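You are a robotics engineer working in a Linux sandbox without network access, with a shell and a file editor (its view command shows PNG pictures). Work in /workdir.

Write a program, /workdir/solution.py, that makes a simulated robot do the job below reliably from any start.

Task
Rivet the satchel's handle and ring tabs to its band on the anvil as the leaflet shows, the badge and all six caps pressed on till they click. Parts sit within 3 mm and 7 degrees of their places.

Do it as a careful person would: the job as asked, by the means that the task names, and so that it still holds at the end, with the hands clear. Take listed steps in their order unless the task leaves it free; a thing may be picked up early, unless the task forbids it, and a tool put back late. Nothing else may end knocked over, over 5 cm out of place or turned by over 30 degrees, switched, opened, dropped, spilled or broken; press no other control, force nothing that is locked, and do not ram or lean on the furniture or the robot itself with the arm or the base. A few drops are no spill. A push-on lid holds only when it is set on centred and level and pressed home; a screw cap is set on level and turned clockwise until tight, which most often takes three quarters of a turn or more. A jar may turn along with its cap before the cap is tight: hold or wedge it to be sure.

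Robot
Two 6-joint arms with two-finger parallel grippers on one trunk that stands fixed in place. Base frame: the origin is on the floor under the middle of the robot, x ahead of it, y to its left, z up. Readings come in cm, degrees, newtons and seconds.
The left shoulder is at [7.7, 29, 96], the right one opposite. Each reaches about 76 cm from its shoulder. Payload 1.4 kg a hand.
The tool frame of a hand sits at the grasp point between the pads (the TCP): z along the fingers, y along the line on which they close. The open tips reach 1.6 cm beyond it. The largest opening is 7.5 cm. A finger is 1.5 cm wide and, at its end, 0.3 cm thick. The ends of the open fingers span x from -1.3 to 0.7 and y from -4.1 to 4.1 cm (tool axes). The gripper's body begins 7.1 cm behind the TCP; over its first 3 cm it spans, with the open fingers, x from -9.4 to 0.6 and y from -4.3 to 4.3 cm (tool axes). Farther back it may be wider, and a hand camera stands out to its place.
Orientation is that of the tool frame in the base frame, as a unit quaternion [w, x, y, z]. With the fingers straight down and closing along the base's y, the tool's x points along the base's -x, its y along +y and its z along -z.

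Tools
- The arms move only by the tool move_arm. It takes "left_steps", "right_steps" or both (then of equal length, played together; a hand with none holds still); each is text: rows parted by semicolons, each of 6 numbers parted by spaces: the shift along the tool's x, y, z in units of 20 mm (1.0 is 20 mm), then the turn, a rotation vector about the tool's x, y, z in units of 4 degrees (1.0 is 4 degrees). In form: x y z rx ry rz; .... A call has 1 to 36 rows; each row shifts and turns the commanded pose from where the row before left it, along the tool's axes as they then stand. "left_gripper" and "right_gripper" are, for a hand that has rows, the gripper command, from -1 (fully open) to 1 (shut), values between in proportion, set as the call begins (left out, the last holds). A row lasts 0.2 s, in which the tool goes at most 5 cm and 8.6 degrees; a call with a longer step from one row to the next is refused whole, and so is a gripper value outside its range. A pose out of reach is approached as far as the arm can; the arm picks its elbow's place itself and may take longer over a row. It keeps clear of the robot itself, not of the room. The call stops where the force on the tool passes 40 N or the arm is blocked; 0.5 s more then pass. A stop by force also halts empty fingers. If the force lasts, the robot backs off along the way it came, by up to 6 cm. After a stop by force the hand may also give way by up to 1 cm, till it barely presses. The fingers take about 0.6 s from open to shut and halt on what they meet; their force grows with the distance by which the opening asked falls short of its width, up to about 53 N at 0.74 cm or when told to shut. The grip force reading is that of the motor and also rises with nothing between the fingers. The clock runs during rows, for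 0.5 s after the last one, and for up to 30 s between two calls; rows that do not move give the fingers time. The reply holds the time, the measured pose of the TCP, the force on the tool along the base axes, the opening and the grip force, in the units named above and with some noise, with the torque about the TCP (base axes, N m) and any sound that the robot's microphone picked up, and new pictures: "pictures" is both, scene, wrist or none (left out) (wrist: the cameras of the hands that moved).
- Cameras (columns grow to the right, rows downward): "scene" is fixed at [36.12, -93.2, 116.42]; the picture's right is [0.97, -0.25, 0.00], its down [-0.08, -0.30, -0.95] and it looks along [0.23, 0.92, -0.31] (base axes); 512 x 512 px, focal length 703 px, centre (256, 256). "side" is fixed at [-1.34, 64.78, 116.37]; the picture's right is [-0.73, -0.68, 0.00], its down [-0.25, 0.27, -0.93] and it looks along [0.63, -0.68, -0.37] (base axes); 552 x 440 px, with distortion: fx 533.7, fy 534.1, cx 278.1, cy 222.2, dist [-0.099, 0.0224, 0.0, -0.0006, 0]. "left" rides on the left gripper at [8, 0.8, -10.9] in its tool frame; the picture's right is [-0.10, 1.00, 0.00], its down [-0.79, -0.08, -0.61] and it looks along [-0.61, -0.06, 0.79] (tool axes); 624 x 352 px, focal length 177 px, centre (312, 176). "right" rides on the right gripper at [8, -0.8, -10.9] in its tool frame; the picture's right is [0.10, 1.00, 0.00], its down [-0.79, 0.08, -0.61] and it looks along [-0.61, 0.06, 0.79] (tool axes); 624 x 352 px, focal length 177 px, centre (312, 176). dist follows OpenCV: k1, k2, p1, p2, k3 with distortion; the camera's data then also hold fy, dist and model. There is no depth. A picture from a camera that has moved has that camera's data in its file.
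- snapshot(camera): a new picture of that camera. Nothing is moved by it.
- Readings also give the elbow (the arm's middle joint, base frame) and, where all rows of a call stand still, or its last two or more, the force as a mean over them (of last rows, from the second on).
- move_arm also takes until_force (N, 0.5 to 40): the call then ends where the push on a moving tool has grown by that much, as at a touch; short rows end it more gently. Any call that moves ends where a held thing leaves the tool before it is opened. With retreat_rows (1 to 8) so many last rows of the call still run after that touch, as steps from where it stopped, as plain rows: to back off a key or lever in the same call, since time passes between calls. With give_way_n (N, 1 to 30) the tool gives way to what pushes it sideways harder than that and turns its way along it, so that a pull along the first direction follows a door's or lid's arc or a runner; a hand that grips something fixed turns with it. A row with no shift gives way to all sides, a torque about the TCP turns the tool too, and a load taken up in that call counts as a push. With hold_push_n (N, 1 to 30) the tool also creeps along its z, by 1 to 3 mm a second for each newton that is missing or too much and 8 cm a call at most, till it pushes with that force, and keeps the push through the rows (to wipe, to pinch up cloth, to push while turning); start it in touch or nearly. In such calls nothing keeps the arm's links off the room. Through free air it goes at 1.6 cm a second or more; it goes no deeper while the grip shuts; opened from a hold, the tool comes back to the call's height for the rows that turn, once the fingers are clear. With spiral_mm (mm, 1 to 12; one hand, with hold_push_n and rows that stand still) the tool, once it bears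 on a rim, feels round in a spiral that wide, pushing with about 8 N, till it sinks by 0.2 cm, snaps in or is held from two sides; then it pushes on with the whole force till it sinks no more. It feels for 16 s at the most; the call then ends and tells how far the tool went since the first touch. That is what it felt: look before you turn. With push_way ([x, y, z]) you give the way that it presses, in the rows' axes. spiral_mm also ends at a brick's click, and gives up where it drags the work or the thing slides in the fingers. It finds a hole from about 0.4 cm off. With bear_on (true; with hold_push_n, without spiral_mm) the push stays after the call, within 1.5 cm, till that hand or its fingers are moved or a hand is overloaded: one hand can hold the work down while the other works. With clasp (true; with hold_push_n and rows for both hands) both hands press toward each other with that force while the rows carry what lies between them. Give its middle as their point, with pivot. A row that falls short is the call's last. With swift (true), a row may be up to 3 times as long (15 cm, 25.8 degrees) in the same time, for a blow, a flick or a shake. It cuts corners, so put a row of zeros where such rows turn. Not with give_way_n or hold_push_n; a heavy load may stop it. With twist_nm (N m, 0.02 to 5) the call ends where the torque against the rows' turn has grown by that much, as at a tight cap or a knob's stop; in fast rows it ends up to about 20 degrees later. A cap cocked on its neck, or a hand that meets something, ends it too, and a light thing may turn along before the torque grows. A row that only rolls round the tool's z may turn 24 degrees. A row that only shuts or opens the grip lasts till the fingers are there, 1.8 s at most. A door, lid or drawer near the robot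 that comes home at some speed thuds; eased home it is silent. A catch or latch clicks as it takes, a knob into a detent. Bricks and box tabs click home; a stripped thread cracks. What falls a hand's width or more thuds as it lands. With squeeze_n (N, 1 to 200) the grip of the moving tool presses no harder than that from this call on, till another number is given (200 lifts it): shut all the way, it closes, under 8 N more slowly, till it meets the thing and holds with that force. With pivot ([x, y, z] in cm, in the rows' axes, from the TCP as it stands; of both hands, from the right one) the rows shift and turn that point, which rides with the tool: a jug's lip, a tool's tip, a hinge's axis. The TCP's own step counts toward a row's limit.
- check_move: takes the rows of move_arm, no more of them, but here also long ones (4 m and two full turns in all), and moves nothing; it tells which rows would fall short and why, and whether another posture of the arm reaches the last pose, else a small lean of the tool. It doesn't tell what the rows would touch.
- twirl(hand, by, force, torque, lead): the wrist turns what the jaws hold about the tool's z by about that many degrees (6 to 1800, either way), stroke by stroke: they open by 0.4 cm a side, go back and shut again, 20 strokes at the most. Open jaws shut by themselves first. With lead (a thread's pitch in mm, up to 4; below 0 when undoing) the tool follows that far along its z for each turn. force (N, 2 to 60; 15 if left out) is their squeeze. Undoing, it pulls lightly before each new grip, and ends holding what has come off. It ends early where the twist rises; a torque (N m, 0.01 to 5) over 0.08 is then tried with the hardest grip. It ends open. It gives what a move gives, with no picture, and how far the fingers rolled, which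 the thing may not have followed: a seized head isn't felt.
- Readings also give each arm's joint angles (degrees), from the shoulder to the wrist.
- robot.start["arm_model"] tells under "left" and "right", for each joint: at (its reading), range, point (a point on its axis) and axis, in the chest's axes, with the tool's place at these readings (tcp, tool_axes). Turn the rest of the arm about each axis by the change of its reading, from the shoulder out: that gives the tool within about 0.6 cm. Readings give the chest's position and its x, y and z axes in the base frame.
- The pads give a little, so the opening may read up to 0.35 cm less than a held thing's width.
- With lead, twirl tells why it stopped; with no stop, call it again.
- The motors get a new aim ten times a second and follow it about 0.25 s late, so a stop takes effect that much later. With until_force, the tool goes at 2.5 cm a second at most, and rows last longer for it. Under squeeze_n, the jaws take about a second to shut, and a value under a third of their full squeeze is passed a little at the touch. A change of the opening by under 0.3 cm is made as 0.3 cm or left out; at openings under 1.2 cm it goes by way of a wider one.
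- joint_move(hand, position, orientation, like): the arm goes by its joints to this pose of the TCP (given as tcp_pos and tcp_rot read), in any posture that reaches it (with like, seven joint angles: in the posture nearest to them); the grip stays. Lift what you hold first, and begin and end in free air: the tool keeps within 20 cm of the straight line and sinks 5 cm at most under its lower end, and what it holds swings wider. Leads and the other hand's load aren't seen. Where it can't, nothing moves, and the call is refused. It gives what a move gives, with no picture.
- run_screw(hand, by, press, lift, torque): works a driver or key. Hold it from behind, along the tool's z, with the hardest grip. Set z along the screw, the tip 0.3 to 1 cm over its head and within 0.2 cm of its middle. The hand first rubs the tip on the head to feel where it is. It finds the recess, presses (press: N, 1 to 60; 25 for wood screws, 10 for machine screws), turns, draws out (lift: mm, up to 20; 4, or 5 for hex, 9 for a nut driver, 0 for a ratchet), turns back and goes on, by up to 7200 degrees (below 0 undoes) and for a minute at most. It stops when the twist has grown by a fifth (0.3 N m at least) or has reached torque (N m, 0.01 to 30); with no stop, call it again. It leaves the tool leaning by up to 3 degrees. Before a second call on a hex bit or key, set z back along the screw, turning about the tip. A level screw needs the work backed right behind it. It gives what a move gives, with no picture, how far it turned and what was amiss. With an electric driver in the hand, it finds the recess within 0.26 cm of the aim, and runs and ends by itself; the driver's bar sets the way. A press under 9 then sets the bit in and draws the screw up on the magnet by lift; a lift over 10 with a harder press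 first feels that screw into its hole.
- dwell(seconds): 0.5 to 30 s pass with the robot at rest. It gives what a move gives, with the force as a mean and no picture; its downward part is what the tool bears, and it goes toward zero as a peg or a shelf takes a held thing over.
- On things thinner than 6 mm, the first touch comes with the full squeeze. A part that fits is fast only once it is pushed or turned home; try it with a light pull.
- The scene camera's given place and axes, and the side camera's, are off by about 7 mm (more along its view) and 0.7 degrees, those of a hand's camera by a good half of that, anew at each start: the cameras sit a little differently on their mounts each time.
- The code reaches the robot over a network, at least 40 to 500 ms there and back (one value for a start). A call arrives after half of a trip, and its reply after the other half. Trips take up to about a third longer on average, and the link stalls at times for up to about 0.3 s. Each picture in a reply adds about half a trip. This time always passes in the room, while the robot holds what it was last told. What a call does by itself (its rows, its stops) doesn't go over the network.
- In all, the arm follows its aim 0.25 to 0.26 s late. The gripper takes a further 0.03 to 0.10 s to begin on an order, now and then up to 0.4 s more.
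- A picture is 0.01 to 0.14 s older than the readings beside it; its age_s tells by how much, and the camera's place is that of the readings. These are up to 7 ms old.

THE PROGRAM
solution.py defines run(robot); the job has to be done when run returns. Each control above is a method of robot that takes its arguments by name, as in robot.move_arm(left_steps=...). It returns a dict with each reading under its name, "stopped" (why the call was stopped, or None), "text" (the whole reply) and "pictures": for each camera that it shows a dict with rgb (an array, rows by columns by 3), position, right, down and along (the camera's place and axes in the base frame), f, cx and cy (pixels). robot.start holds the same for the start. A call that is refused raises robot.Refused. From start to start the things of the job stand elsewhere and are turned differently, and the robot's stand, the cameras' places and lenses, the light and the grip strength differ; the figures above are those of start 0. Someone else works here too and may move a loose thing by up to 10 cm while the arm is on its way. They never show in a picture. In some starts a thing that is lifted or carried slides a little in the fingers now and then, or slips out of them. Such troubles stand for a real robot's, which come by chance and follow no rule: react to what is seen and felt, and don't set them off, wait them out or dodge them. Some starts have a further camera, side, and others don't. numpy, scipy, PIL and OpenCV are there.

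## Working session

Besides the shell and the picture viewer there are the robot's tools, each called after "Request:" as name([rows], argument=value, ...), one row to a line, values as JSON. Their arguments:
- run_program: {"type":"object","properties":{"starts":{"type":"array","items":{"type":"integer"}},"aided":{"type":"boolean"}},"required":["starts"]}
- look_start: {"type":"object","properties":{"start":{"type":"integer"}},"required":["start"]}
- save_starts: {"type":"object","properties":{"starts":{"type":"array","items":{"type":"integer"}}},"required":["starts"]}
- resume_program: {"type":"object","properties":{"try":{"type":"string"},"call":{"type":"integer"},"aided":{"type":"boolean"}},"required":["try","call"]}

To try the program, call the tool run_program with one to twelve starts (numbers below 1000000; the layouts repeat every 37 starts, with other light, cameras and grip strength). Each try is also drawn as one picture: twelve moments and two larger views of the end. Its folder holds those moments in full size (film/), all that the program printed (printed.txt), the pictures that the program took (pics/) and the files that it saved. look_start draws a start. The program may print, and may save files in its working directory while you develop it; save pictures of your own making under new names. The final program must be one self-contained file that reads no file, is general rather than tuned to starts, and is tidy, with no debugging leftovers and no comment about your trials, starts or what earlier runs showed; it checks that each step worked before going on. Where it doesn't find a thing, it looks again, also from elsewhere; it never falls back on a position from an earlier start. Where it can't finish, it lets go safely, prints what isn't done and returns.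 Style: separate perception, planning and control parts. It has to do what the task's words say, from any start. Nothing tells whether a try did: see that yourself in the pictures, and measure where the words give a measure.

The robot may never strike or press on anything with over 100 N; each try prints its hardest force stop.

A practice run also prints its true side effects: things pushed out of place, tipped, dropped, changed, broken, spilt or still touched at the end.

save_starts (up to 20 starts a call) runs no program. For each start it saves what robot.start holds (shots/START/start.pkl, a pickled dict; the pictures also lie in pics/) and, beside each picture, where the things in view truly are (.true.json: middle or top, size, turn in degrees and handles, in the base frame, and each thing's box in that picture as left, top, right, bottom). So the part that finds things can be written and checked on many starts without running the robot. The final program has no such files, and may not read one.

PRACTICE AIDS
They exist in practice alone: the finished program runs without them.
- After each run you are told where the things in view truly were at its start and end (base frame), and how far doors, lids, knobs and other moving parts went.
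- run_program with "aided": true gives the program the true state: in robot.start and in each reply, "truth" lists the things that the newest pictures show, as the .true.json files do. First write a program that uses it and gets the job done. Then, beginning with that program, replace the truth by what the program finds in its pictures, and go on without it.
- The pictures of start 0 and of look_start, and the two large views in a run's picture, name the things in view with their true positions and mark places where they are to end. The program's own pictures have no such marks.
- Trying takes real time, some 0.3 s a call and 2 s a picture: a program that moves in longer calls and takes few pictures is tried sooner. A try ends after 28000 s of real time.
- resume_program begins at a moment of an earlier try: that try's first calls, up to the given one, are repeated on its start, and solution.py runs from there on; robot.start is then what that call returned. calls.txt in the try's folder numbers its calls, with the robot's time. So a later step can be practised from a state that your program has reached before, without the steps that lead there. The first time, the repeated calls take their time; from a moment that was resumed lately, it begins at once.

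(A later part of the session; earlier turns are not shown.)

```bash
cd /workdir; grep -n "^[a-zA-Z].*self" solution.py | head -3; grep -v "^   dab\|in hand\|cand" runs/035_start4/dev.txt | cut -c1-210 | head -40; tail -14 runs/035_start4/dev.txt | cut -c1-200| grep -v "Not done"; grep -A14 Traceback runs/035_start4/dev.txt | tail -8
```

```text
gone []
rivets [('post', array([ 43.5, -26.9,  75.2]), 0, 0.75), ('post', array([ 53.5, -29.4,  73.9]), 0, 0.9), ('post', array([31.7, -9.5, 74. ]), 0, 0.9), ('cap', array([ 33.6, -14.4,  74. ]), 0, 0.92), ('post', arr
ANVIL [47.28 -6.14 74.  ] 90.1 call 57
STOCK band(46.2,18.0,76.0) strip(47.6,24.6,76.0) handle(59.8,-12.9,74.0) badge(39.7,-10.9,75.4) ring tab(35.3,8.6,74.0) ring tab(30.2,-32.3,74.0) cap(36.7,-2.9,74.0) cap(54.1,-13.9,73.9) cap(52.7,-23.2,73.9) ca
PLAN post at 12.1 cm from  post [31.8 -9.4 74. ]->[47.3  6.  76.4] left cost 0.2 tilt 0->0 az 45->75 at [0.2 0.2 0.6]
  gold 0.90 post [31.7 -9.3 74. ] t0 0.90
 seen q 1.00 [-0.07  0.1  -0.    0.   -0.   -0.  ] qx 1.00 qy 1.00 T [32.1, -9.2, 74.8] y42 t0
 at grasp q 0.97 err [ 0.1  -0.07 -0.01 -0.11 -0.1   0.13] [-0.04 -0.22  0.16]
 shut w 0.33 of 0.36 []
   ray shift [-0.04 -0.11  0.24]
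   levelled T-est [ 0.16  0.06 -0.01] t3/0
  DABS post left 6
PLAN post at 9.6 cm from t post [ 58.  -28.8  74. ]->[47.3  3.5 76.4] right cost 0.6 tilt 25->25 az 0->30 at [0.3 0.  0.9]
  gold 0.89 post [ 58.1 -28.9  73.9] t0 0.89
 seen q 0.91 [ 0.09 -0.01 -0.    0.    0.   -0.  ] qx 0.79 qy 0.99 T [58.3, -28.6, 74.8] y136 t0
 at grasp q 0.92 err [ 0.01 -0.01 -0.01 -0.16  0.1  -0.26] [0.06 0.11 0.47]
 shut w 0.33 of 0.36 []
   ray shift [ 0.01  0.   -0.01]
   levelled T-est [0.31 0.16 0.04] t0/0
  DABS post right 4
PLAN post at 7.5 cm from t post [ 53.5 -29.5  73.9]->[47.3  1.4 76.4] right cost 0.5 tilt 20->20 az 30->30 at [0.3 0.2 0.9]
  gold 0.91 post [ 53.5 -29.5  73.9] t0 0.91
 seen q 0.91 [-0.01 -0.   -0.   -0.   -0.   -0.  ] qx 0.82 qy 1.00 T [53.7, -29.2, 74.8] y164 t0
 at grasp q 0.94 err [-0.01 -0.02 -0.05  0.14  0.06  0.14] [-0.86  0.4   0.26]
 shut w 0.33 of 0.36 []
   ray shift [-0.04 -0.02  0.04]
   levelled T-est [0.35 0.21 0.02] t0/0
  DABS post right 3
 RESULT post at 12.1 cm from  q 0.81 [ 0.05  0.05 -0.01  0.87 -0.54  0.  ] T [47.5, 6.0, 77.2] y62 t0 call 129
 RESULT post at 9.6 cm from t q 0.81 [ 0.    0.    0.01  1.08 -1.92  0.  ] T [47.5, 3.5, 77.2] y166 t0 call 129
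 RESULT post at 7.5 cm from t q 0.83 [ 0.04  0.01  0.03  1.16 -1.47 -0.  ] T [47.5, 1.4, 77.2] y164 t0 call 129
STEP DONE the post at 12.1 cm from the anvil's middle call 129 real 291
PLAN post at -12.1 cm from post [ 43.6 -26.9  75.2]->[ 47.3 -18.2  76.4] right cost 0.1 tilt 5->5 az -75->0 at [ 0.1 -0.3  0.7]
  gold 0.81 post [ 43.2 -26.6  75.7] t106 0.87
 seen q 0.68 [-0.25 -0.02 -0.   -0.    0.    0.  ] qx 0.70 qy 0.63 T [43.7, -26.7, 76.0] y90 t10
 at grasp q 0.67 err [0.03 0.04 0.04 0.03 0.06 0.06] [-0.74  0.    0.63]
 shut w 0.33 of 0.36 []
   ray shift [-0.02 -0.    0.03]
   levelled T-est [0.14 0.19 0.01] t0/0
  DABS post right 4
```

```bash
cd /workdir && ls src dev && wc -l src/*.py dev/*.py && tail -40 runs/035_start4/dev.txt | cut -c1-400 && cat runs/035_start4/printed.txt | tail -20
```

```text
dev:
base.py
cal.py
closeups.py
dbg.py
dims.py
explore.py
harness.py
kin.py
lint.py
mont.py
off.py
old_job.py
old_parts.py
rect.py
sfm.py
survey1.py
util.py
x1.py
x2.py
x3.py
x4.py
x5.py
x6.py
xlib.py

src:
10_geometry.py
20_camera.py
21_shapes.py
22_parts.py
23_find.py
24_scene.py
25_scene.py
26_survey.py
30_plan.py
40_arm.py
50_hands.py
60_job.py
   162 src/10_geometry.py
   327 src/20_camera.py
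   171 src/21_shapes.py
    61 src/22_parts.py
   236 src/23_find.py
    18 src/24_scene.py
    57 src/25_scene.py
   109 src/26_survey.py
   291 src/30_plan.py
   170 src/40_arm.py
   250 src/50_hands.py
   255 src/60_job.py
    57 dev/base.py
    80 dev/cal.py
    48 dev/closeups.py
    24 dev/dbg.py
    40 dev/dims.py
    19 dev/explore.py
    50 dev/harness.py
    21 dev/kin.py
    12 dev/lint.py
    15 dev/mont.py
    68 dev/off.py
   159 dev/old_job.py
    68 dev/old_parts.py
    46 dev/rect.py
    94 dev/sfm.py
    11 dev/survey1.py
    16 dev/util.py
    28 dev/x1.py
     7 dev/x2.py
    14 dev/x3.py
    21 dev/x4.py
     9 dev/x5.py
    16 dev/x6.py
    72 dev/xlib.py
  3102 total
   dab [-0.01 -0.01 -0.21] [-0.33 -0.04  2.3 ]
  DABS post right 4
PLAN post at -9.6 cm from  post [ 28.3 -23.1  74. ]->[ 47.3 -15.7  76.4] right cost 0.3 tilt 5->5 az 15->90 at [0.2 0.  0.7]
  gold 0.91 post [ 28.2 -23.1  74. ] t0 0.90
 seen q 0.83 [-0.08  0.01 -0.    0.   -0.   -0.  ] qx 0.67 qy 0.99 T [28.6, -22.9, 74.8] y-14 t0
 at grasp q 0.89 err [ 0.01  0.07  0.05 -0.08 -0.12 -0.05] [0.22 0.41 0.55]
 shut w 0.30 of 0.36 []
  in hand q 0.25 [-0.07  0.   -0.02  0.01  0.15  0.  ] w 0.3 T-est [0.28 0.12 0.03] t0/0
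  in hand q 0.25 [-0.07  0.   -0.02  0.01  0.14 -0.  ] w 0.3 T-est [0.22 0.06 0.14] t0/0
  in hand q 0.25 [-0.02  0.   -0.01  0.01  0.05  0.  ] w 0.3 T-est [0.16 0.03 0.17] t0/0
   dab [-0.1   0.11 -0.16] [-1.39 -0.78  1.95]
  in hand q 0.25 [-0.    0.   -0.    0.01  0.01  0.  ] w 0.3 T-est [0.19 0.1  0.15] t0/0
   ray shift [ 0.01 -0.07  0.14]
   levelled T-est [0.18 0.17 0.01] t0/0
   dab [-0.21  0.21  0.01] [0.58 1.2  4.6 ]
   dab [ 0.07  0.13 -0.22] [1.06 1.28 3.98]
  DABS post right 2
TROUBLE no hand gets at a post call 169
TROUBLE no hand gets at a post call 170
TROUBLE no hand gets at a post call 171
TROUBLE no hand gets at a post call 172
TROUBLE no hand gets at a post call 173
TROUBLE no hand gets at a post call 174
TROUBLE no hand gets at a post call 175
Stopped: no hand gets at a post.
Not done: the post at -12.1 cm from the anvil's middle.
Not done: the post at -9.6 cm from the anvil's middle.
Not done: the post at -7.5 cm from the anvil's middle.
Not done: the strip at 0.0 cm from the anvil's middle.
Not done: the band at 0.0 cm from the anvil's middle.
Not done: the ring tab at 12.1 cm from the anvil's middle.
Not done: the ring tab at -12.1 cm from the anvil's middle.
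Not done: the badge at 0.0 cm from the anvil's middle.
Not done: the handle at 0.0 cm from the anvil's middle.
Not done: the cap at 12.1 cm from the anvil's middle.
Not done: the cap at 9.6 cm from the anvil's middle.
Not done: the cap at 7.5 cm from the anvil's middle.
Not done: the cap at -7.5 cm from the anvil's middle.
Not done: the cap at -9.6 cm from the anvil's middle.
Not done: the cap at -12.1 cm from the anvil's middle.
```

```bash
cd /workdir && cat src/60_job.py
```

```text
# =============================================================================================
# The job
# =============================================================================================

POST_TIP = POST_LENGTH - DIMPLE_DEPTH  # above the anvil's top
PIN_LENGTH = 0.3


class Job:
    """Fills the slots in the leaflet's order, and checks each step before the next."""

    def __init__(self, robot):
        self.hands = Hands(robot)
        self.steps = leaflet_steps()
        self.slots = [slot for step in self.steps for slot in step]
        self.scene = self.planner = None

    # ---- Knowing where the parts are

    def survey(self):
        views = self.hands.tour()
        self.scene = self.hands.scene = read_scene(views)
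        self.planner = self.hands.planner = Planner(self.scene, [arm.eye for arm in self.hands.arms.values()])
        for place in self.planner.sweep_places():
            views += self.hands.look_round(place, 2)
        take_stock(self.scene, views)
        recalibrate(self.scene, views)
        dump(dict(sc=self.scene, V=views), 'survey.pkl'); stock(self)  #D
        self.examine_doubtful()

    def complete(self):
        return (all(self.scene.count(shape) >= count for shape, (count, _) in LARGE_PARTS.items())
                and self.scene.count(*ROUND) >= 2 * len(POST_PLACES))

    def search(self, place):
        """Looks for the missing parts, first round a place and then farther off, until all are found."""
        places = self.planner.sweep_places()
        place = np.r_[place[:2], max(places[0][2], level_at(place, self.scene.supports()) + 0.5)]
        views = []
        for spot in [place, *sorted(places, key=lambda other: norm(other - place))]:
            views += self.hands.look_round(spot, 3)
            take_stock(self.scene, views)
            if self.complete():
                break
        else:
            take_stock(self.scene, views + self.hands.tour())
        stock(self)  #D
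        self.examine_doubtful()

    def examine(self, body):
        """Looks closely at a loose post or cap, to be sure what it is and how it lies."""
        views = self.hands.look_round(apply(body.pose, body.shape.middle), 3, [body])
        self.scene.forget(body)
        score, found = reidentify(body, views, self.scene.standing())
        print('EXAMINED', describe((0, body)), '->', describe((score, found)), TR(self.hands.arm, found))  #D
        if score > 0.5:
            found.examined = True
            self.scene.loose.append(found)

    def examine_doubtful(self):
        """Examines the fallen posts and caps, and the last found of a kind of which there seem too many."""
        for body in [body for body in self.scene.loose if body.shape in ROUND and tilt_of(body.pose) > 35]:
            if not body.examined:
                self.examine(body)
        for body in self.scene.loose[::-1]:
            if body.shape in ROUND and not body.examined and self.scene.count(body.shape) > len(POST_PLACES):
                self.examine(body)

    # ---- Moving the parts

    def relay(self, body, transfers):
        """Moves a part to another place on the table."""
        transfer = self.hands.first_possible(transfers)
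        if transfer is None:
            raise Trouble("no hand gets at a %s" % body.shape.name)
        print('RELAY', plan_text(body, transfer), 'tilt %.0f -> %.0f' % (tilt_of(body.pose), tilt_of(transfer.goal)))  #D
        self.hands.pick(body, transfer)
        self.release_slot(body)
        self.hands.carry()
        self.hands.set_down(transfer.goal)
        if body.shape in ROUND:
            self.examine(body)
        else:
            body.pose = pose((*body.place[:2], TABLE), heading(body.pose[:3, 0]) * Z)

    def release_slot(self, body):
        """Counts a part as loose."""
        self.scene.forget(body)
        self.scene.loose.append(body)
        for slot in self.slots:
            if slot.part is body:
                slot.part, slot.done = None, False

    def shift(self, body, goals):
        """Stands a fallen part up, or moves an upright one to where it gets to the goals more easily."""
        self.relay(body, self.planner.rightings(body) if tilt_of(body.pose) > 35 else self.planner.stopovers(body, goals))

    def clear_anvil(self):
        for _ in range(6):
            for body in self.planner.in_the_way()[:1]:
                self.shift(body, [goal for slot in self.slots if slot.shape is body.shape for goal in slot.goals(self.scene)])

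    def take_for(self, slot):
        """Takes up the part that suits the slot best, after moving it about if need be."""
        goals = slot.goals(self.scene)
        for attempt in range(5):
            parts = [slot.part] if slot.part else [body for body in self.scene.loose if body.shape is slot.shape]
            upright = [body for body in parts if tilt_of(body.pose) <= 35]
            if not parts:
                self.search(self.scene.anvil.place)
            elif not upright:
                self.shift(parts[0], goals)
            else:
                costs = self.planner.prospects([body.pose for body in upright], goals, grasps_of(slot.shape))
                upright = [upright[k] for k in np.argsort(costs)[:3]]
                options = heapq.merge(*(self.planner.deliveries(body, goals) for body in upright), key=lambda t: t.cost)
                transfer = self.hands.first_possible(options)
                if transfer is None or transfer.cost > 8:
                    stopover = next(self.planner.stopovers(upright[0], goals), None)
                    if transfer is None or attempt < 2 and stopover and stopover.cost + 4 < transfer.cost:
                        self.shift(upright[0], goals)
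                        continue
                body = next(body for body in upright if body.pose is transfer.start)
                print('PLAN', str(slot)[4:25], plan_text(body, transfer))  #D
                self.hands.pick(body, transfer)
                return self.release_slot(body)
        raise Trouble("no %s can be taken up" % slot.shape.name)

    def fit(self, slot):
        """Puts the held part in its slot and lets it go."""
        hands, body, anvil = self.hands, self.hands.held, self.scene.anvil.pose

        def above(height):
            return lambda: shifted(slot.home(self.scene, hands.transfer.goal), height * Z)

        def sunk(depth):
            return lambda errors: errors[:, 2].max() < -depth

        hands.carry(2.5 * X if slot.shape in (STRIP, BAND) else 0 * X)
        if slot.shape is POST:
            hands.feel_for(above(DIMPLE_DEPTH), sunk(0.11), 0.2, -0.45 * np.sign(slot.along) * anvil[:3, 0], [0 * Z])
        elif slot.shape is CAP:
            hands.feel_for(above(0.6), sunk(0.17), 0.3, 0.4 * X, [0 * Z])
        elif slot.shape is BADGE:
            hands.feel_for(above(PIN_LENGTH), lambda errors: norm(errors[:, :2]).max() < 0.08, 0.15, 0.4 * X, [-X, X])
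        else:
            holes = [(anchor.along - slot.along) * X for anchor in (slot.anchors[0], slot.anchors[-1])]
            hands.feel_for(above(POST_TIP - slot.height), sunk(0.25), 0.45, 0 * X, holes)
            hands.arm.reach(hands.carrying(above({STRIP: 0.6, BAND: 0.4}.get(slot.shape, 0.1))()))
        hands.let_go()
        self.scene.loose.remove(body)
        self.scene.placed.append(body)
        slot.part = body

    # ---- Checking

    def inspect(self, slots):
        """Looks at the parts of neighbouring slots; returns those slots whose parts do not sit well."""
        place = np.mean([self.scene.on_anvil(slot.along, slot.height + 0.5)[:3, 3] for slot in slots], 0)
        views = self.hands.look_round(place, 3, [slot.part for slot in slots])
        for slot in slots:
            slot.part.pose = slot.home(self.scene, slot.part.pose)
        askew = []
        for slot in slots:
            body = slot.part
            home = body.pose
            spread, tilt, rise = {POST: ((0.3, 0.3, 0.1, 15, 15, 0), 7, 0.3), CAP: ((0.3, 0.3, 0.3, 10, 10, 0), 14, 0.45),
                                  BADGE: ((0.3, 0.3, 0.3, 10, 10, 5), 9, 0.25), TAB: ((0.3, 0.3, 0.3, 5, 5, 8), 6, 0.25)
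                                  }.get(slot.shape, ((0.3, 0.3, 0.3, 3, 3, 3), 4, 0.25))
            match = refine_from([shifted(home, height * Z) for height in (0, 0.5, 1.0)], body, views, self.scene.bodies(), spread, 0.6)
            error = twist_between(home, body.pose)
            print(' RESULT', str(slot)[4:25], 'q %.2f' % match, error, TR(self.hands.arm, body), 'call', self.hands.arm.robot.n)  #D
            if match < 0.4:
                raise Astray(body, home[:3, 3])
            if norm(error[:2]) > 0.25 or error[2] > rise or norm(error[3:5]) > tilt or slot.shape not in ROUND and abs(error[5]) > 4.5:
                askew.append(slot)
            elif slot.shape is POST:
                body.pose = pose((*body.place[:2], home[2, 3]))
                body.expect((0.3, 0.3, 0, 0, 0, 0))
                refine(body, views, self.scene.bodies(), (2, 1.5))
        return askew

    def try_step(self, slots):
        """Fills the slots, or those whose parts do not sit well; tells whether the step is done."""
        if slots[0].shape is STRIP:
            self.clear_anvil()
        for slot in slots:
            if slot.part is None:
                self.take_for(slot)
                self.fit(slot)
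        askew = self.inspect(slots)
        for slot in askew:
            self.take_for(slot)
            self.fit(slot)
        if not askew and slots[0].shape in (BADGE, CAP):
            GAP[0] = 0.35 * (self.slots.index(slots[0]) % 2)  #D
            return self.hands.press_home(slots[0].part)
        return not askew

    def recover(self, trouble):
        """Frees the hand, and finds what has gone astray."""
        hands = self.hands
        print('TROUBLE', trouble, 'call', hands.arm.robot.n)  #D
        hands.arm.lift(3)
        if hands.held:
            hands.go(hands.carrying(shifted(hands.transfer.start, 3 * Z)))
            hands.set_down(hands.transfer.start)
        if isinstance(trouble, Astray):
            self.release_slot(trouble.body)
            self.scene.forget(trouble.body)
            self.search(trouble.place)

    def do_step(self, slots):
        trouble = None
        for _ in range(8):
            try:
                if trouble:
                    self.recover(trouble)
                trouble = None
                if self.try_step(slots):
                    for slot in slots:
                        slot.done = True
                    return
            except Trouble as new:
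                trouble = new
        raise trouble or Trouble("it does not stay in its place")

    def work(self):
        self.survey()
        for slots in self.steps:
            self.do_step(slots)
            print('STEP DONE', slots[0], 'call', self.hands.arm.robot.n, 'real %.0f' % (_time.time() - T0))  #D

    def leave(self):
        """Lets go of what is held and takes the hands away."""
        if self.hands.held:
            self.recover(None)
        self.hands.park()


def run(robot):
    robot = Recorder(robot)  #D
    job = Job(robot)
    try:
        job.work()
    except Trouble as trouble:
        print("Stopped: %s." % trouble)
    except Exception: print(_tb.format_exc())  #D
    dump(dict(job=job, V=VV), 'end.pkl')  #D
    job.leave()
    for slot in job.slots:
        if not slot.done:
            print("Not done: %s." % slot)
```

```bash
cd /workdir && cat src/10_geometry.py src/20_camera.py
```

```text
"""Rivets a satchel's handle and ring tabs to its band on the anvil.

The file has four parts: geometry, perception, planning and control; the job at the end ties
them together. Lengths are in cm, angles in degrees, and poses are 4 x 4 matrices.
"""
import functools
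import heapq
import itertools

import cv2
import numpy as np
from scipy.spatial import ConvexHull
from scipy.spatial.transform import Rotation


class Trouble(Exception):
    """A step did not work, but may when it is tried again."""


# =============================================================================================
# Geometry
# =============================================================================================

X, Y, Z = np.eye(3)


def norm(v):
    return np.linalg.norm(v, axis=-1)


def dot(a, b):
    return np.sum(a * b, -1)


def unit(v):
    return v / np.maximum(norm(v), 1e-12)[..., None]


def wrap(angle, period=360.0):
    return (angle + period / 2) % period - period / 2


def heading(v):
    return np.degrees(np.arctan2(v[1], v[0]))


def angle_between(a, b):
    return np.degrees(np.arctan2(norm(np.cross(a, b)), np.dot(a, b)))


def pose(place=(0, 0, 0), turn=(0, 0, 0)):
    """The pose with this origin and this rotation vector."""
    matrix = np.eye(4)
    matrix[:3, :3] = cv2.Rodrigues(np.radians(np.asarray(turn, float)))[0]
    matrix[:3, 3] = place
    return matrix


def frame(place, x, y, z):
    matrix = np.eye(4)
    matrix[:3] = np.column_stack([x, y, z, place])
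    return matrix


def inverse(matrix):
    result = np.eye(4)
    result[:3, :3] = matrix[:3, :3].T
    result[:3, 3] = -matrix[:3, 3] @ matrix[:3, :3]
    return result


def apply(matrix, points):
    return np.asarray(points) @ matrix[:3, :3].T + matrix[:3, 3]


def turn_of(matrix):
    return Rotation.from_matrix(matrix[..., :3, :3]).as_rotvec(degrees=True)


def tilt_of(matrix):
    return angle_between(matrix[:3, 2], Z)


def shifted(matrix, shift):
    return pose(shift) @ matrix


def nudged(matrix, twist):
    """The pose shifted by twist[:3] and turned about its own origin by twist[3:], in outer axes."""
    result = pose(turn=twist[3:]) @ matrix
    result[:3, 3] = matrix[:3, 3] + twist[:3]
    return result


def twist_between(start, end):
    """The twist that nudges start to end."""
    return np.r_[end[:3, 3] - start[:3, 3], turn_of(end @ inverse(start))]


def pointing(place, yaw, tilt=0.0, lean=0.0):
    """A tool pose with the fingers down, tilted towards the heading yaw and leaning sideways."""
    return (pose(place, yaw * Z) @ pose(turn=(180 - tilt) * Y) @ pose(turn=lean * X))


class Kinematics:
    """The joints of one arm, as its readings describe them."""

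    LIMITS = np.array([[-148, 173], [-88, 118], [14, 175], [-88, 88], [2, 178], [-118, 118]])
    SHOULDER, UPPER_ARM, FOREARM, WRIST, FLANGE = 2.0, 26.4, (24.5, 6.0), 7.4, (4.4, 16.63)

    def __init__(self, hand, chest):
        self.sign = 1 if hand == "right" else -1
        self.base = np.asarray(chest) + [6.0, -30.0 * self.sign, 0]

    def chain(self, joints):
        """The tool's pose, and each joint's axis and a point on it."""
        links = [((0, 0, 0), self.sign * Z, 0), (self.SHOULDER * X, Y, 0),
                 (self.UPPER_ARM * Z, Y, 90), ((self.FOREARM[0], 0, self.FOREARM[1]), Y, 90),
                 (-self.WRIST * Z, -self.sign * X, 90), ((0, 0, 0), -self.sign * Z, 0)]
        link, axes, points = pose(self.base), [], []
        for (offset, axis, zero), angle in zip(links, joints):
            link = link @ pose(offset, axis * (angle - zero))
            axes.append(link[:3, :3] @ axis)
            points.append(link[:3, 3])
        tool = link @ pose((-self.FLANGE[0], 0, -self.FLANGE[1]), 180 * Y)
        return tool, np.array(axes), np.array(points)

    def tool(self, joints):
        return self.chain(joints)[0]

    def joints(self, tool):
        """The joint angles for one or many tool poses; with the arm stretched out if too far."""
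        x, _, z, place = np.moveaxis(tool[..., :3, :], -1, 0)
        wrist = place - self.FLANGE[0] * x - self.FLANGE[1] * z - self.base
        swing = np.arctan2(wrist[..., 1], wrist[..., 0])
        out = np.stack([np.cos(swing), np.sin(swing), 0 * swing], -1)
        pitch = np.arctan2(dot(z, out), z[..., 2]) % (2 * np.pi)
        lean = np.arcsin(np.clip(z[..., 1] * out[..., 0] - z[..., 0] * out[..., 1], -1, 1))
        back = np.cos(pitch)[..., None] * out - np.sin(pitch)[..., None] * Z
        roll = np.arctan2(dot(np.cross(back, x), z), dot(back, x))
        u = dot(wrist, out) - self.SHOULDER - self.WRIST * np.sin(pitch)
        v = wrist[..., 2] - self.WRIST * np.cos(pitch)
        a, b = self.UPPER_ARM, np.hypot(*self.FOREARM)
        bend = np.arccos(np.clip((u * u + v * v - a * a - b * b) / (2 * a * b), -1, 1))
        lift = np.arctan2(u, v) - np.arctan2(b * np.sin(bend), a + b * np.cos(bend))
        elbow = bend + np.arctan2(self.FOREARM[1], self.FOREARM[0])
        return np.degrees(np.stack([self.sign * swing, lift, elbow, pitch - lift - elbow,
                                    np.pi / 2 - self.sign * lean, self.sign * roll], -1))

    def margins(self, joints):
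        """How far each joint is from its limits."""
        return np.minimum(joints - self.LIMITS[:, 0], self.LIMITS[:, 1] - joints)

    def loads(self, joints):
        """The torque of the arm's own weight on each joint, in N m."""
        tool, axes, points = self.chain(joints)
        masses = np.array([0, 1.2, 1.0, 0.45, 0.4, 0.7])
        centres = np.array([points[0], points[1:3].mean(0), points[2:4].mean(0), points[3],
                            points[4], points[4] + 7 * tool[:3, 2]])
        beyond = np.triu(np.ones((6, 6))) * masses
        levers = beyond @ centres - beyond.sum(1)[:, None] * points
        return 0.0981 * (axes[:, 1] * levers[:, 0] - axes[:, 0] * levers[:, 1])


# =============================================================================================
# Perception
# =============================================================================================

TABLE = 74.0
FINGER_END = 1.6


class Eye:
    """The camera of one hand, and what is known of how its true pose differs from the read one.

    The differences are joint offsets, the joints' sag under the arm's weight, the camera's seat
    on its mount, and a shift of the whole arm.
    """

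    SPREAD = np.r_[0.4, 0.8, 0.7, 2, 1.5, 2.5, 0.04, 0.07, 0.3, 0.5, [0.08] * 3, [0.2] * 3, 1, 0.4, 0.4]
    SAG = np.array([0.06, 0.08, 0.3, 0.7])  # degrees per N m

    def __init__(self, hand, start):
        self.hand = hand
        self.kinematics = Kinematics(hand, start["chest position"])
        self.read_mount = inverse(read_tool(start, hand)) @ read_camera(start["pictures"][hand])
        self.grip = inverse(self.read_mount)  # the pose of the fingers in the camera's axes
        self.errors = np.zeros(len(self.SPREAD))
        self.lash = np.zeros(6)  # how far the joints trail their motors at present
        self.white = None

    def bend(self, joints):
        """How far the true joint angles are from the read ones."""
        sag = (self.SAG + self.errors[6:10]) * self.kinematics.loads(joints)[1:5]
        return self.errors[:6] + np.r_[0, sag, 0]

    def seat(self):
        return inverse(self.grip) @ pose(self.errors[10:13], self.errors[13:16])

    def camera(self, joints, slack=0):
        """The true camera pose, and how it is nudged by each joint and by each of the errors."""
        tool, axes, points = self.kinematics.chain(joints + self.bend(joints) + slack)
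        camera = tool @ self.seat()
        by_joint = np.c_[np.radians(np.cross(axes, camera[:3, 3] - points)), axes].T
        by_sag = by_joint[:, 1:5] * self.kinematics.loads(joints)[1:5]
        by_errors = np.c_[by_joint, by_sag, np.kron(np.eye(2), camera[:3, :3]), np.eye(6, 3)]
        return shifted(camera, self.errors[16:]), by_joint, by_errors

    def fingers(self, joints):
        """The true pose of the fingers at these joint readings."""
        tool = self.kinematics.tool(joints + self.bend(joints))
        return shifted(tool @ self.seat() @ self.grip, self.errors[16:])

    def joints_for(self, fingers):
        """The joint readings at which the fingers truly have this pose."""
        tool = shifted(fingers, -self.errors[16:]) @ inverse(self.seat() @ self.grip)
        true = self.kinematics.joints(tool)
        return true - self.bend(true - self.errors[:6])


def read_tool(reply, hand):
    turn = Rotation.from_quat(np.roll(reply[hand + "_tcp_rot"], -1))
    return pose(reply[hand + "_tcp_pos"], turn.as_rotvec(degrees=True))


def read_camera(picture):
    axes = np.column_stack([picture["right"], picture["down"], picture["along"]])
    return pose(picture["position"], turn_of(axes))


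def hull(points):
    return cv2.convexHull(np.asarray(points, np.float32), returnPoints=False)[:, 0]


def fill(mask, outline, value=1):
    corners = np.round(np.clip(outline, -2000, 2000) * 16).astype(np.int32)
    cv2.fillConvexPoly(mask, corners[hull(outline)], value, shift=4)


def finger_solids(opening):
    """The two fingers in the tool frame, each as a stack of convex pieces."""
    # height above the tip, x of the slanted edge, y of the inner and of the outer face
    sections = [(0, -0.52, 0.0, 0.27), (2.64, -2.77, 0.07, 0.75), (5, -5.03, 0.27, 1.74),
                (5.8, -9.4, 0.3, 2.1), (8.7, -9.4, 0.3, 2.5)]
    return [np.array([(x, side * (opening / 2 + y), FINGER_END - height)
                      for height, edge, *faces in pair for x in (edge, 0.7) for y in faces])
            for pair in zip(sections, sections[1:]) for side in (-1, 1)]


class View:
    """One picture of a hand camera, white-balanced on the table."""

    SLACK = np.array([0.07, 0.04, 0.06, 0.06, 0.07, 0.07])  # how far the joints may be from the model

    def __init__(self, eye, reply):
        picture = reply["pictures"][eye.hand]
        self.eye = eye
        self.focal = picture["f"]
        self.centre = np.array([picture["cx"], picture["cy"]]) - 0.5
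        self.opening = reply[eye.hand + "_grip_width"]
        self.joints = eye.kinematics.joints(read_camera(picture) @ inverse(eye.read_mount)) + eye.lash
        self.slack = np.zeros(6)
        self.update()
        self.raw, self.channels = picture["rgb"], {}
        self.clear = self.beside_gripper()
        self.white = self.table_colour()

    def update(self):
        self.camera, self.by_slack, self.by_errors = self.eye.camera(self.joints, self.slack)

    @property
    def fingers(self):
        return self.camera @ self.eye.grip

    def pixels(self, seen):
        """The pixels of points given in the camera's axes."""
        return seen[..., :2] / np.maximum(seen[..., 2:], 0.5) * self.focal + self.centre

    def project(self, points):
        return self.pixels(apply(inverse(self.camera), points))

    def rays(self, pixels):
        flat = (np.asarray(pixels) - self.centre) / self.focal
        return np.concatenate([flat, np.ones_like(flat[..., :1])], -1) @ self.camera[:3, :3].T

    def on_level(self, pixels, level):
        """The points at this height that the pixels show."""
        rays = self.rays(pixels)
        depth = (level - self.camera[2, 3]) / np.minimum(rays[..., 2:], -1e-3)
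        return self.camera[:3, 3] + rays * depth

    def scale(self, points):
        """Pixels per cm at these points."""
        return self.focal / np.maximum((points - self.camera[:3, 3]) @ self.camera[:3, 2], 0.5)

    def beside_gripper(self, margin=2):
        mask = np.zeros(self.raw.shape[:2], np.uint8)
        body = np.array(list(itertools.product((-9.4, 0.7), (-4.6, 4.6), (-6.8, -10.0))))
        for solid in finger_solids(self.opening) + [body]:
            fill(mask, self.pixels(apply(self.eye.grip, solid)))
        return 1 - cv2.dilate(mask, np.ones((2 * margin + 1,) * 2, np.uint8))

    def table_colour(self):
        """The commonest greyish colour where the table should be."""
        rows, columns = np.nonzero(self.clear[::4, ::4])
        spots = self.on_level(np.c_[columns, rows] * 4.0, TABLE)
        colours = self.raw[rows * 4, columns * 4].astype(np.float32) + 1
        tint = np.log(colours[:, 2] / colours[:, 0])
        keep = ((abs(spots[:, 0] - 45) < 22) & (abs(spots[:, 1] - 5) < 35) & (abs(tint - 0.12) < 0.2)
                & (colours[:, 1] > 55))
        if keep.sum() < 50:
            return np.full(3, 130, np.float32) if self.eye.white is None else self.eye.white
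        self.eye.white = np.median(colours[keep], 0)
        return self.eye.white

    def channel(self, name):
        """The picture as "rgb", "grey", "red" or "gold"; the table is 1 or 0, brown is below 0."""
        if name not in self.channels:
            image = self.raw.astype(np.float32) / self.white
            red, green, blue = image.transpose(2, 0, 1)
            if name == "grey":
                image = (red + green + blue) / 3
            elif name == "red":
                image = (red - green) / (red + green + 0.15)
            elif name == "gold":
                image = 2 * ((green - blue) / (green + blue + 0.15) - 1.2 * self.channel("red"))
            self.channels[name] = image
        return self.channels[name]

    def shows(self, points):
        return sample(self.clear, self.project(points), cv2.INTER_NEAREST) > 0


def sample(image, pixels, method=cv2.INTER_LINEAR):
    """The image's values at pixels of any array shape; zero outside it."""
    flat = np.asarray(pixels, np.float32).reshape(-1, 2)
    padded = np.resize(flat, (len(flat) // 512 + 1, 512, 2)) if len(flat) else np.zeros((1, 1, 2), np.float32)
    values = cv2.remap(image, padded, None, method).reshape(-1, *image.shape[2:])
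    return values[:len(flat)].reshape(np.shape(pixels)[:-1] + image.shape[2:])


class Body:
    """A rigid thing: its shape, its pose, and how far that may be from a first guess."""

    def __init__(self, shape, guess, spread=(0,) * 6):
        self.shape = shape
        self.pose = guess.copy()
        self.holder = None  # the eye of the hand that holds it; the pose is then in the tool frame
        self.examined = False
        self.expect(spread)

    def expect(self, spread):
        self.guess, self.spread = self.pose.copy(), np.maximum(spread, 1e-4)

    @property
    def place(self):
        return self.pose[:3, 3]


class Sighting:
    """Where points of a body were found in a view, each measured along one picture direction;
    the noise of those that were not found is infinite."""

    def __init__(self, view, body, points, directions, pixels, noise):
        self.view, self.body, self.points, self.directions = view, body, points, directions
        self.offsets = np.sum(directions * pixels, 1)
        self.noise = np.broadcast_to(noise, len(points))

    def linearise(self):
        """The misfit in pixels and its slopes by nudges of the camera and of the body."""
        view, body = self.view, self.body
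        outer = view.fingers if body.holder is view.eye else np.eye(4)
        world = apply(outer @ body.pose, self.points)
        seen = apply(inverse(view.camera), world)
        misfit = np.sum(self.directions * view.pixels(seen), 1) - self.offsets
        depth = np.maximum(seen[:, 2:], 0.5)
        along = -np.sum(self.directions * seen[:, :2], 1, keepdims=True) / depth
        slope = (np.c_[self.directions, along] * view.focal / depth) @ view.camera[:3, :3].T
        by_camera = -np.c_[slope, np.radians(np.cross(world - view.camera[:3, 3], slope))]
        slope = slope @ outer[:3, :3]
        by_body = np.c_[slope, np.radians(np.cross(self.points @ body.pose[:3, :3].T, slope))]
        return misfit, by_camera * (body.holder is not view.eye), by_body

    def hits(self):
        """Which of the points were found where the body's pose puts them."""
        return np.isfinite(self.noise) & (abs(self.linearise()[0]) < 1)


def adjust(sightings, bodies=(), views=(), eyes=(), tolerance=1.0, rounds=2):
    """Moves the given bodies, views and eyes to fit the sightings; returns the covariances."""
    slots, size = {}, 0
    for item in (*bodies, *views, *eyes):
        width = len(Eye.SPREAD) if item in eyes else 6
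        slots[item], size = np.arange(size, size + width), size + width
    for _ in range(rounds):
        weights = np.concatenate([b.spread for b in bodies] + [View.SLACK] * len(views)
                                 + [Eye.SPREAD] * len(eyes)) ** -2.0
        gradient = weights * np.concatenate([twist_between(b.guess, b.pose) for b in bodies]
                                            + [v.slack for v in views] + [e.errors for e in eyes])
        normal = np.diag(weights)
        for sighting in sightings:
            view = sighting.view
            misfit, by_camera, by_body = sighting.linearise()
            blocks = [(slots[item], slope) for item, slope in (
                (sighting.body, by_body), (view, by_camera @ view.by_slack),
                (view.eye, by_camera @ view.by_errors)) if item in slots]
            if blocks:
                index, slope = np.concatenate([b[0] for b in blocks]), np.hstack([b[1] for b in blocks])
                weight = sighting.noise ** -2.0 / (1 + (misfit / tolerance) ** 2)
                normal[np.ix_(index, index)] += slope.T @ (slope * weight[:, None])
                gradient[index] += slope.T @ (weight * misfit)
        covariance = np.linalg.inv(normal)
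        step = -covariance @ gradient
        for body in bodies:
            body.pose = nudged(body.pose, step[slots[body]])
        for eye in eyes:
            eye.errors = eye.errors + step[slots[eye]]
        for view in views:
            view.slack = view.slack + step[slots[view]]
            view.update()
    return {item: covariance[np.ix_(slot, slot)] for item, slot in slots.items()}


def gold_spots(view):
    """The middles of the gold patches that are about as big as a post or a cap."""
    gold = cv2.GaussianBlur(view.channel("gold"), (0, 0), 0.9)
    count, labels, boxes, _ = cv2.connectedComponentsWithStats((gold > 0.14).astype(np.uint8))
    spots = []
    for label in range(1, count):
        left, top, width, height, area = boxes[label]
        if area < 5 or max(width, height) > 60 or min(left, top) < 2:
            continue
        window = np.s_[top - 2:top + height + 2, left - 2:left + width + 2]
        if view.clear[window].shape != (height + 4, width + 4) or not view.clear[window].all():
            continue
        patch = gold[window] * (labels[window] == label)
        weight = np.clip(patch / patch.max() * 2.5 - 0.5, 0, 1)
        rows, columns = np.indices(weight.shape)
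        pixel = np.array([np.sum(weight * columns), np.sum(weight * rows)]) / weight.sum()
        pixel += [left - 2, top - 2]
        place = view.on_level(pixel, TABLE + 0.5)
        area = weight.sum() / view.scale(place) ** 2 / norm(view.rays(pixel))
        if patch.max() > 0.2 and 0.35 < area < 2.0 and 12 < place[0] < 82 and abs(place[1]) < 60:
            spots.append(pixel)
    return np.reshape(spots, (-1, 2))


def match_patterns(seen, known, reach):
    """Pairs points of two plane patterns that differ by a small shift, turn and scale."""
    seen, known = seen[:, 0] + 1j * seen[:, 1], known[:, 0] + 1j * known[:, 1]
    best, pairs = 0, []
    for a, b in zip(*np.nonzero(abs(seen[:, None] - known) < reach)):
        for scale, turn in itertools.product((0.92, 1, 1.08), np.radians(np.linspace(-1.2, 1.2, 7) * reach)):
            gaps = abs(((seen - seen[a]) * scale * np.exp(1j * turn) + known[b])[:, None] - known)
            score = np.exp(-(gaps.min(1) / 1.2) ** 2).sum()
            if score > best:
                best = score
                pairs = [(i, j) for i, j in enumerate(gaps.argmin(1))
                         if gaps[i, j] < 1.5 and gaps[:, j].argmin() == i]
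    return pairs if len(pairs) >= 3 else []


def calibrate_on_spots(views):
    """Finds the eyes' errors from how the small gold parts line up between views."""
    def sight(view, body, pixel):
        return Sighting(view, body, np.zeros((2, 3)), np.eye(2), np.array([pixel] * 2), 0.5)

    marks, sightings, done = [], [], []
    for view in views:
        view.update()
        pixels = gold_spots(view)
        known = sum(other.eye is view.eye for other in done)
        done.append(view)
        eyes = list({other.eye: 0 for other in done})
        pairs = []
        if marks and len(pixels):
            pairs = match_patterns(view.on_level(pixels, TABLE + 0.5), np.array([m.place for m in marks]),
                                   8.0 if known < 2 else 3.0)
        if pairs:
            adjust(sightings + [sight(view, marks[j], pixels[i]) for i, j in pairs], marks, done, eyes, 4.0, 4)
        for pixel in pixels:
            gaps = [norm(view.project(mark.place) - pixel) for mark in marks]
            if not gaps or min(gaps) > 3 + 0.4 * view.scale(view.on_level(pixel, TABLE)):
                marks.append(Body(None, pose(view.on_level(pixel, TABLE + 0.45)), (5, 5, 0.3, 0, 0, 0)))
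                gaps.append(0)
            sightings.append(sight(view, marks[np.argmin(gaps)], pixel))
        adjust(sightings, marks, done, eyes, 1.0, 2)
    adjust(sightings, marks, done, eyes, 0.7, 4)
    return marks, sightings
```

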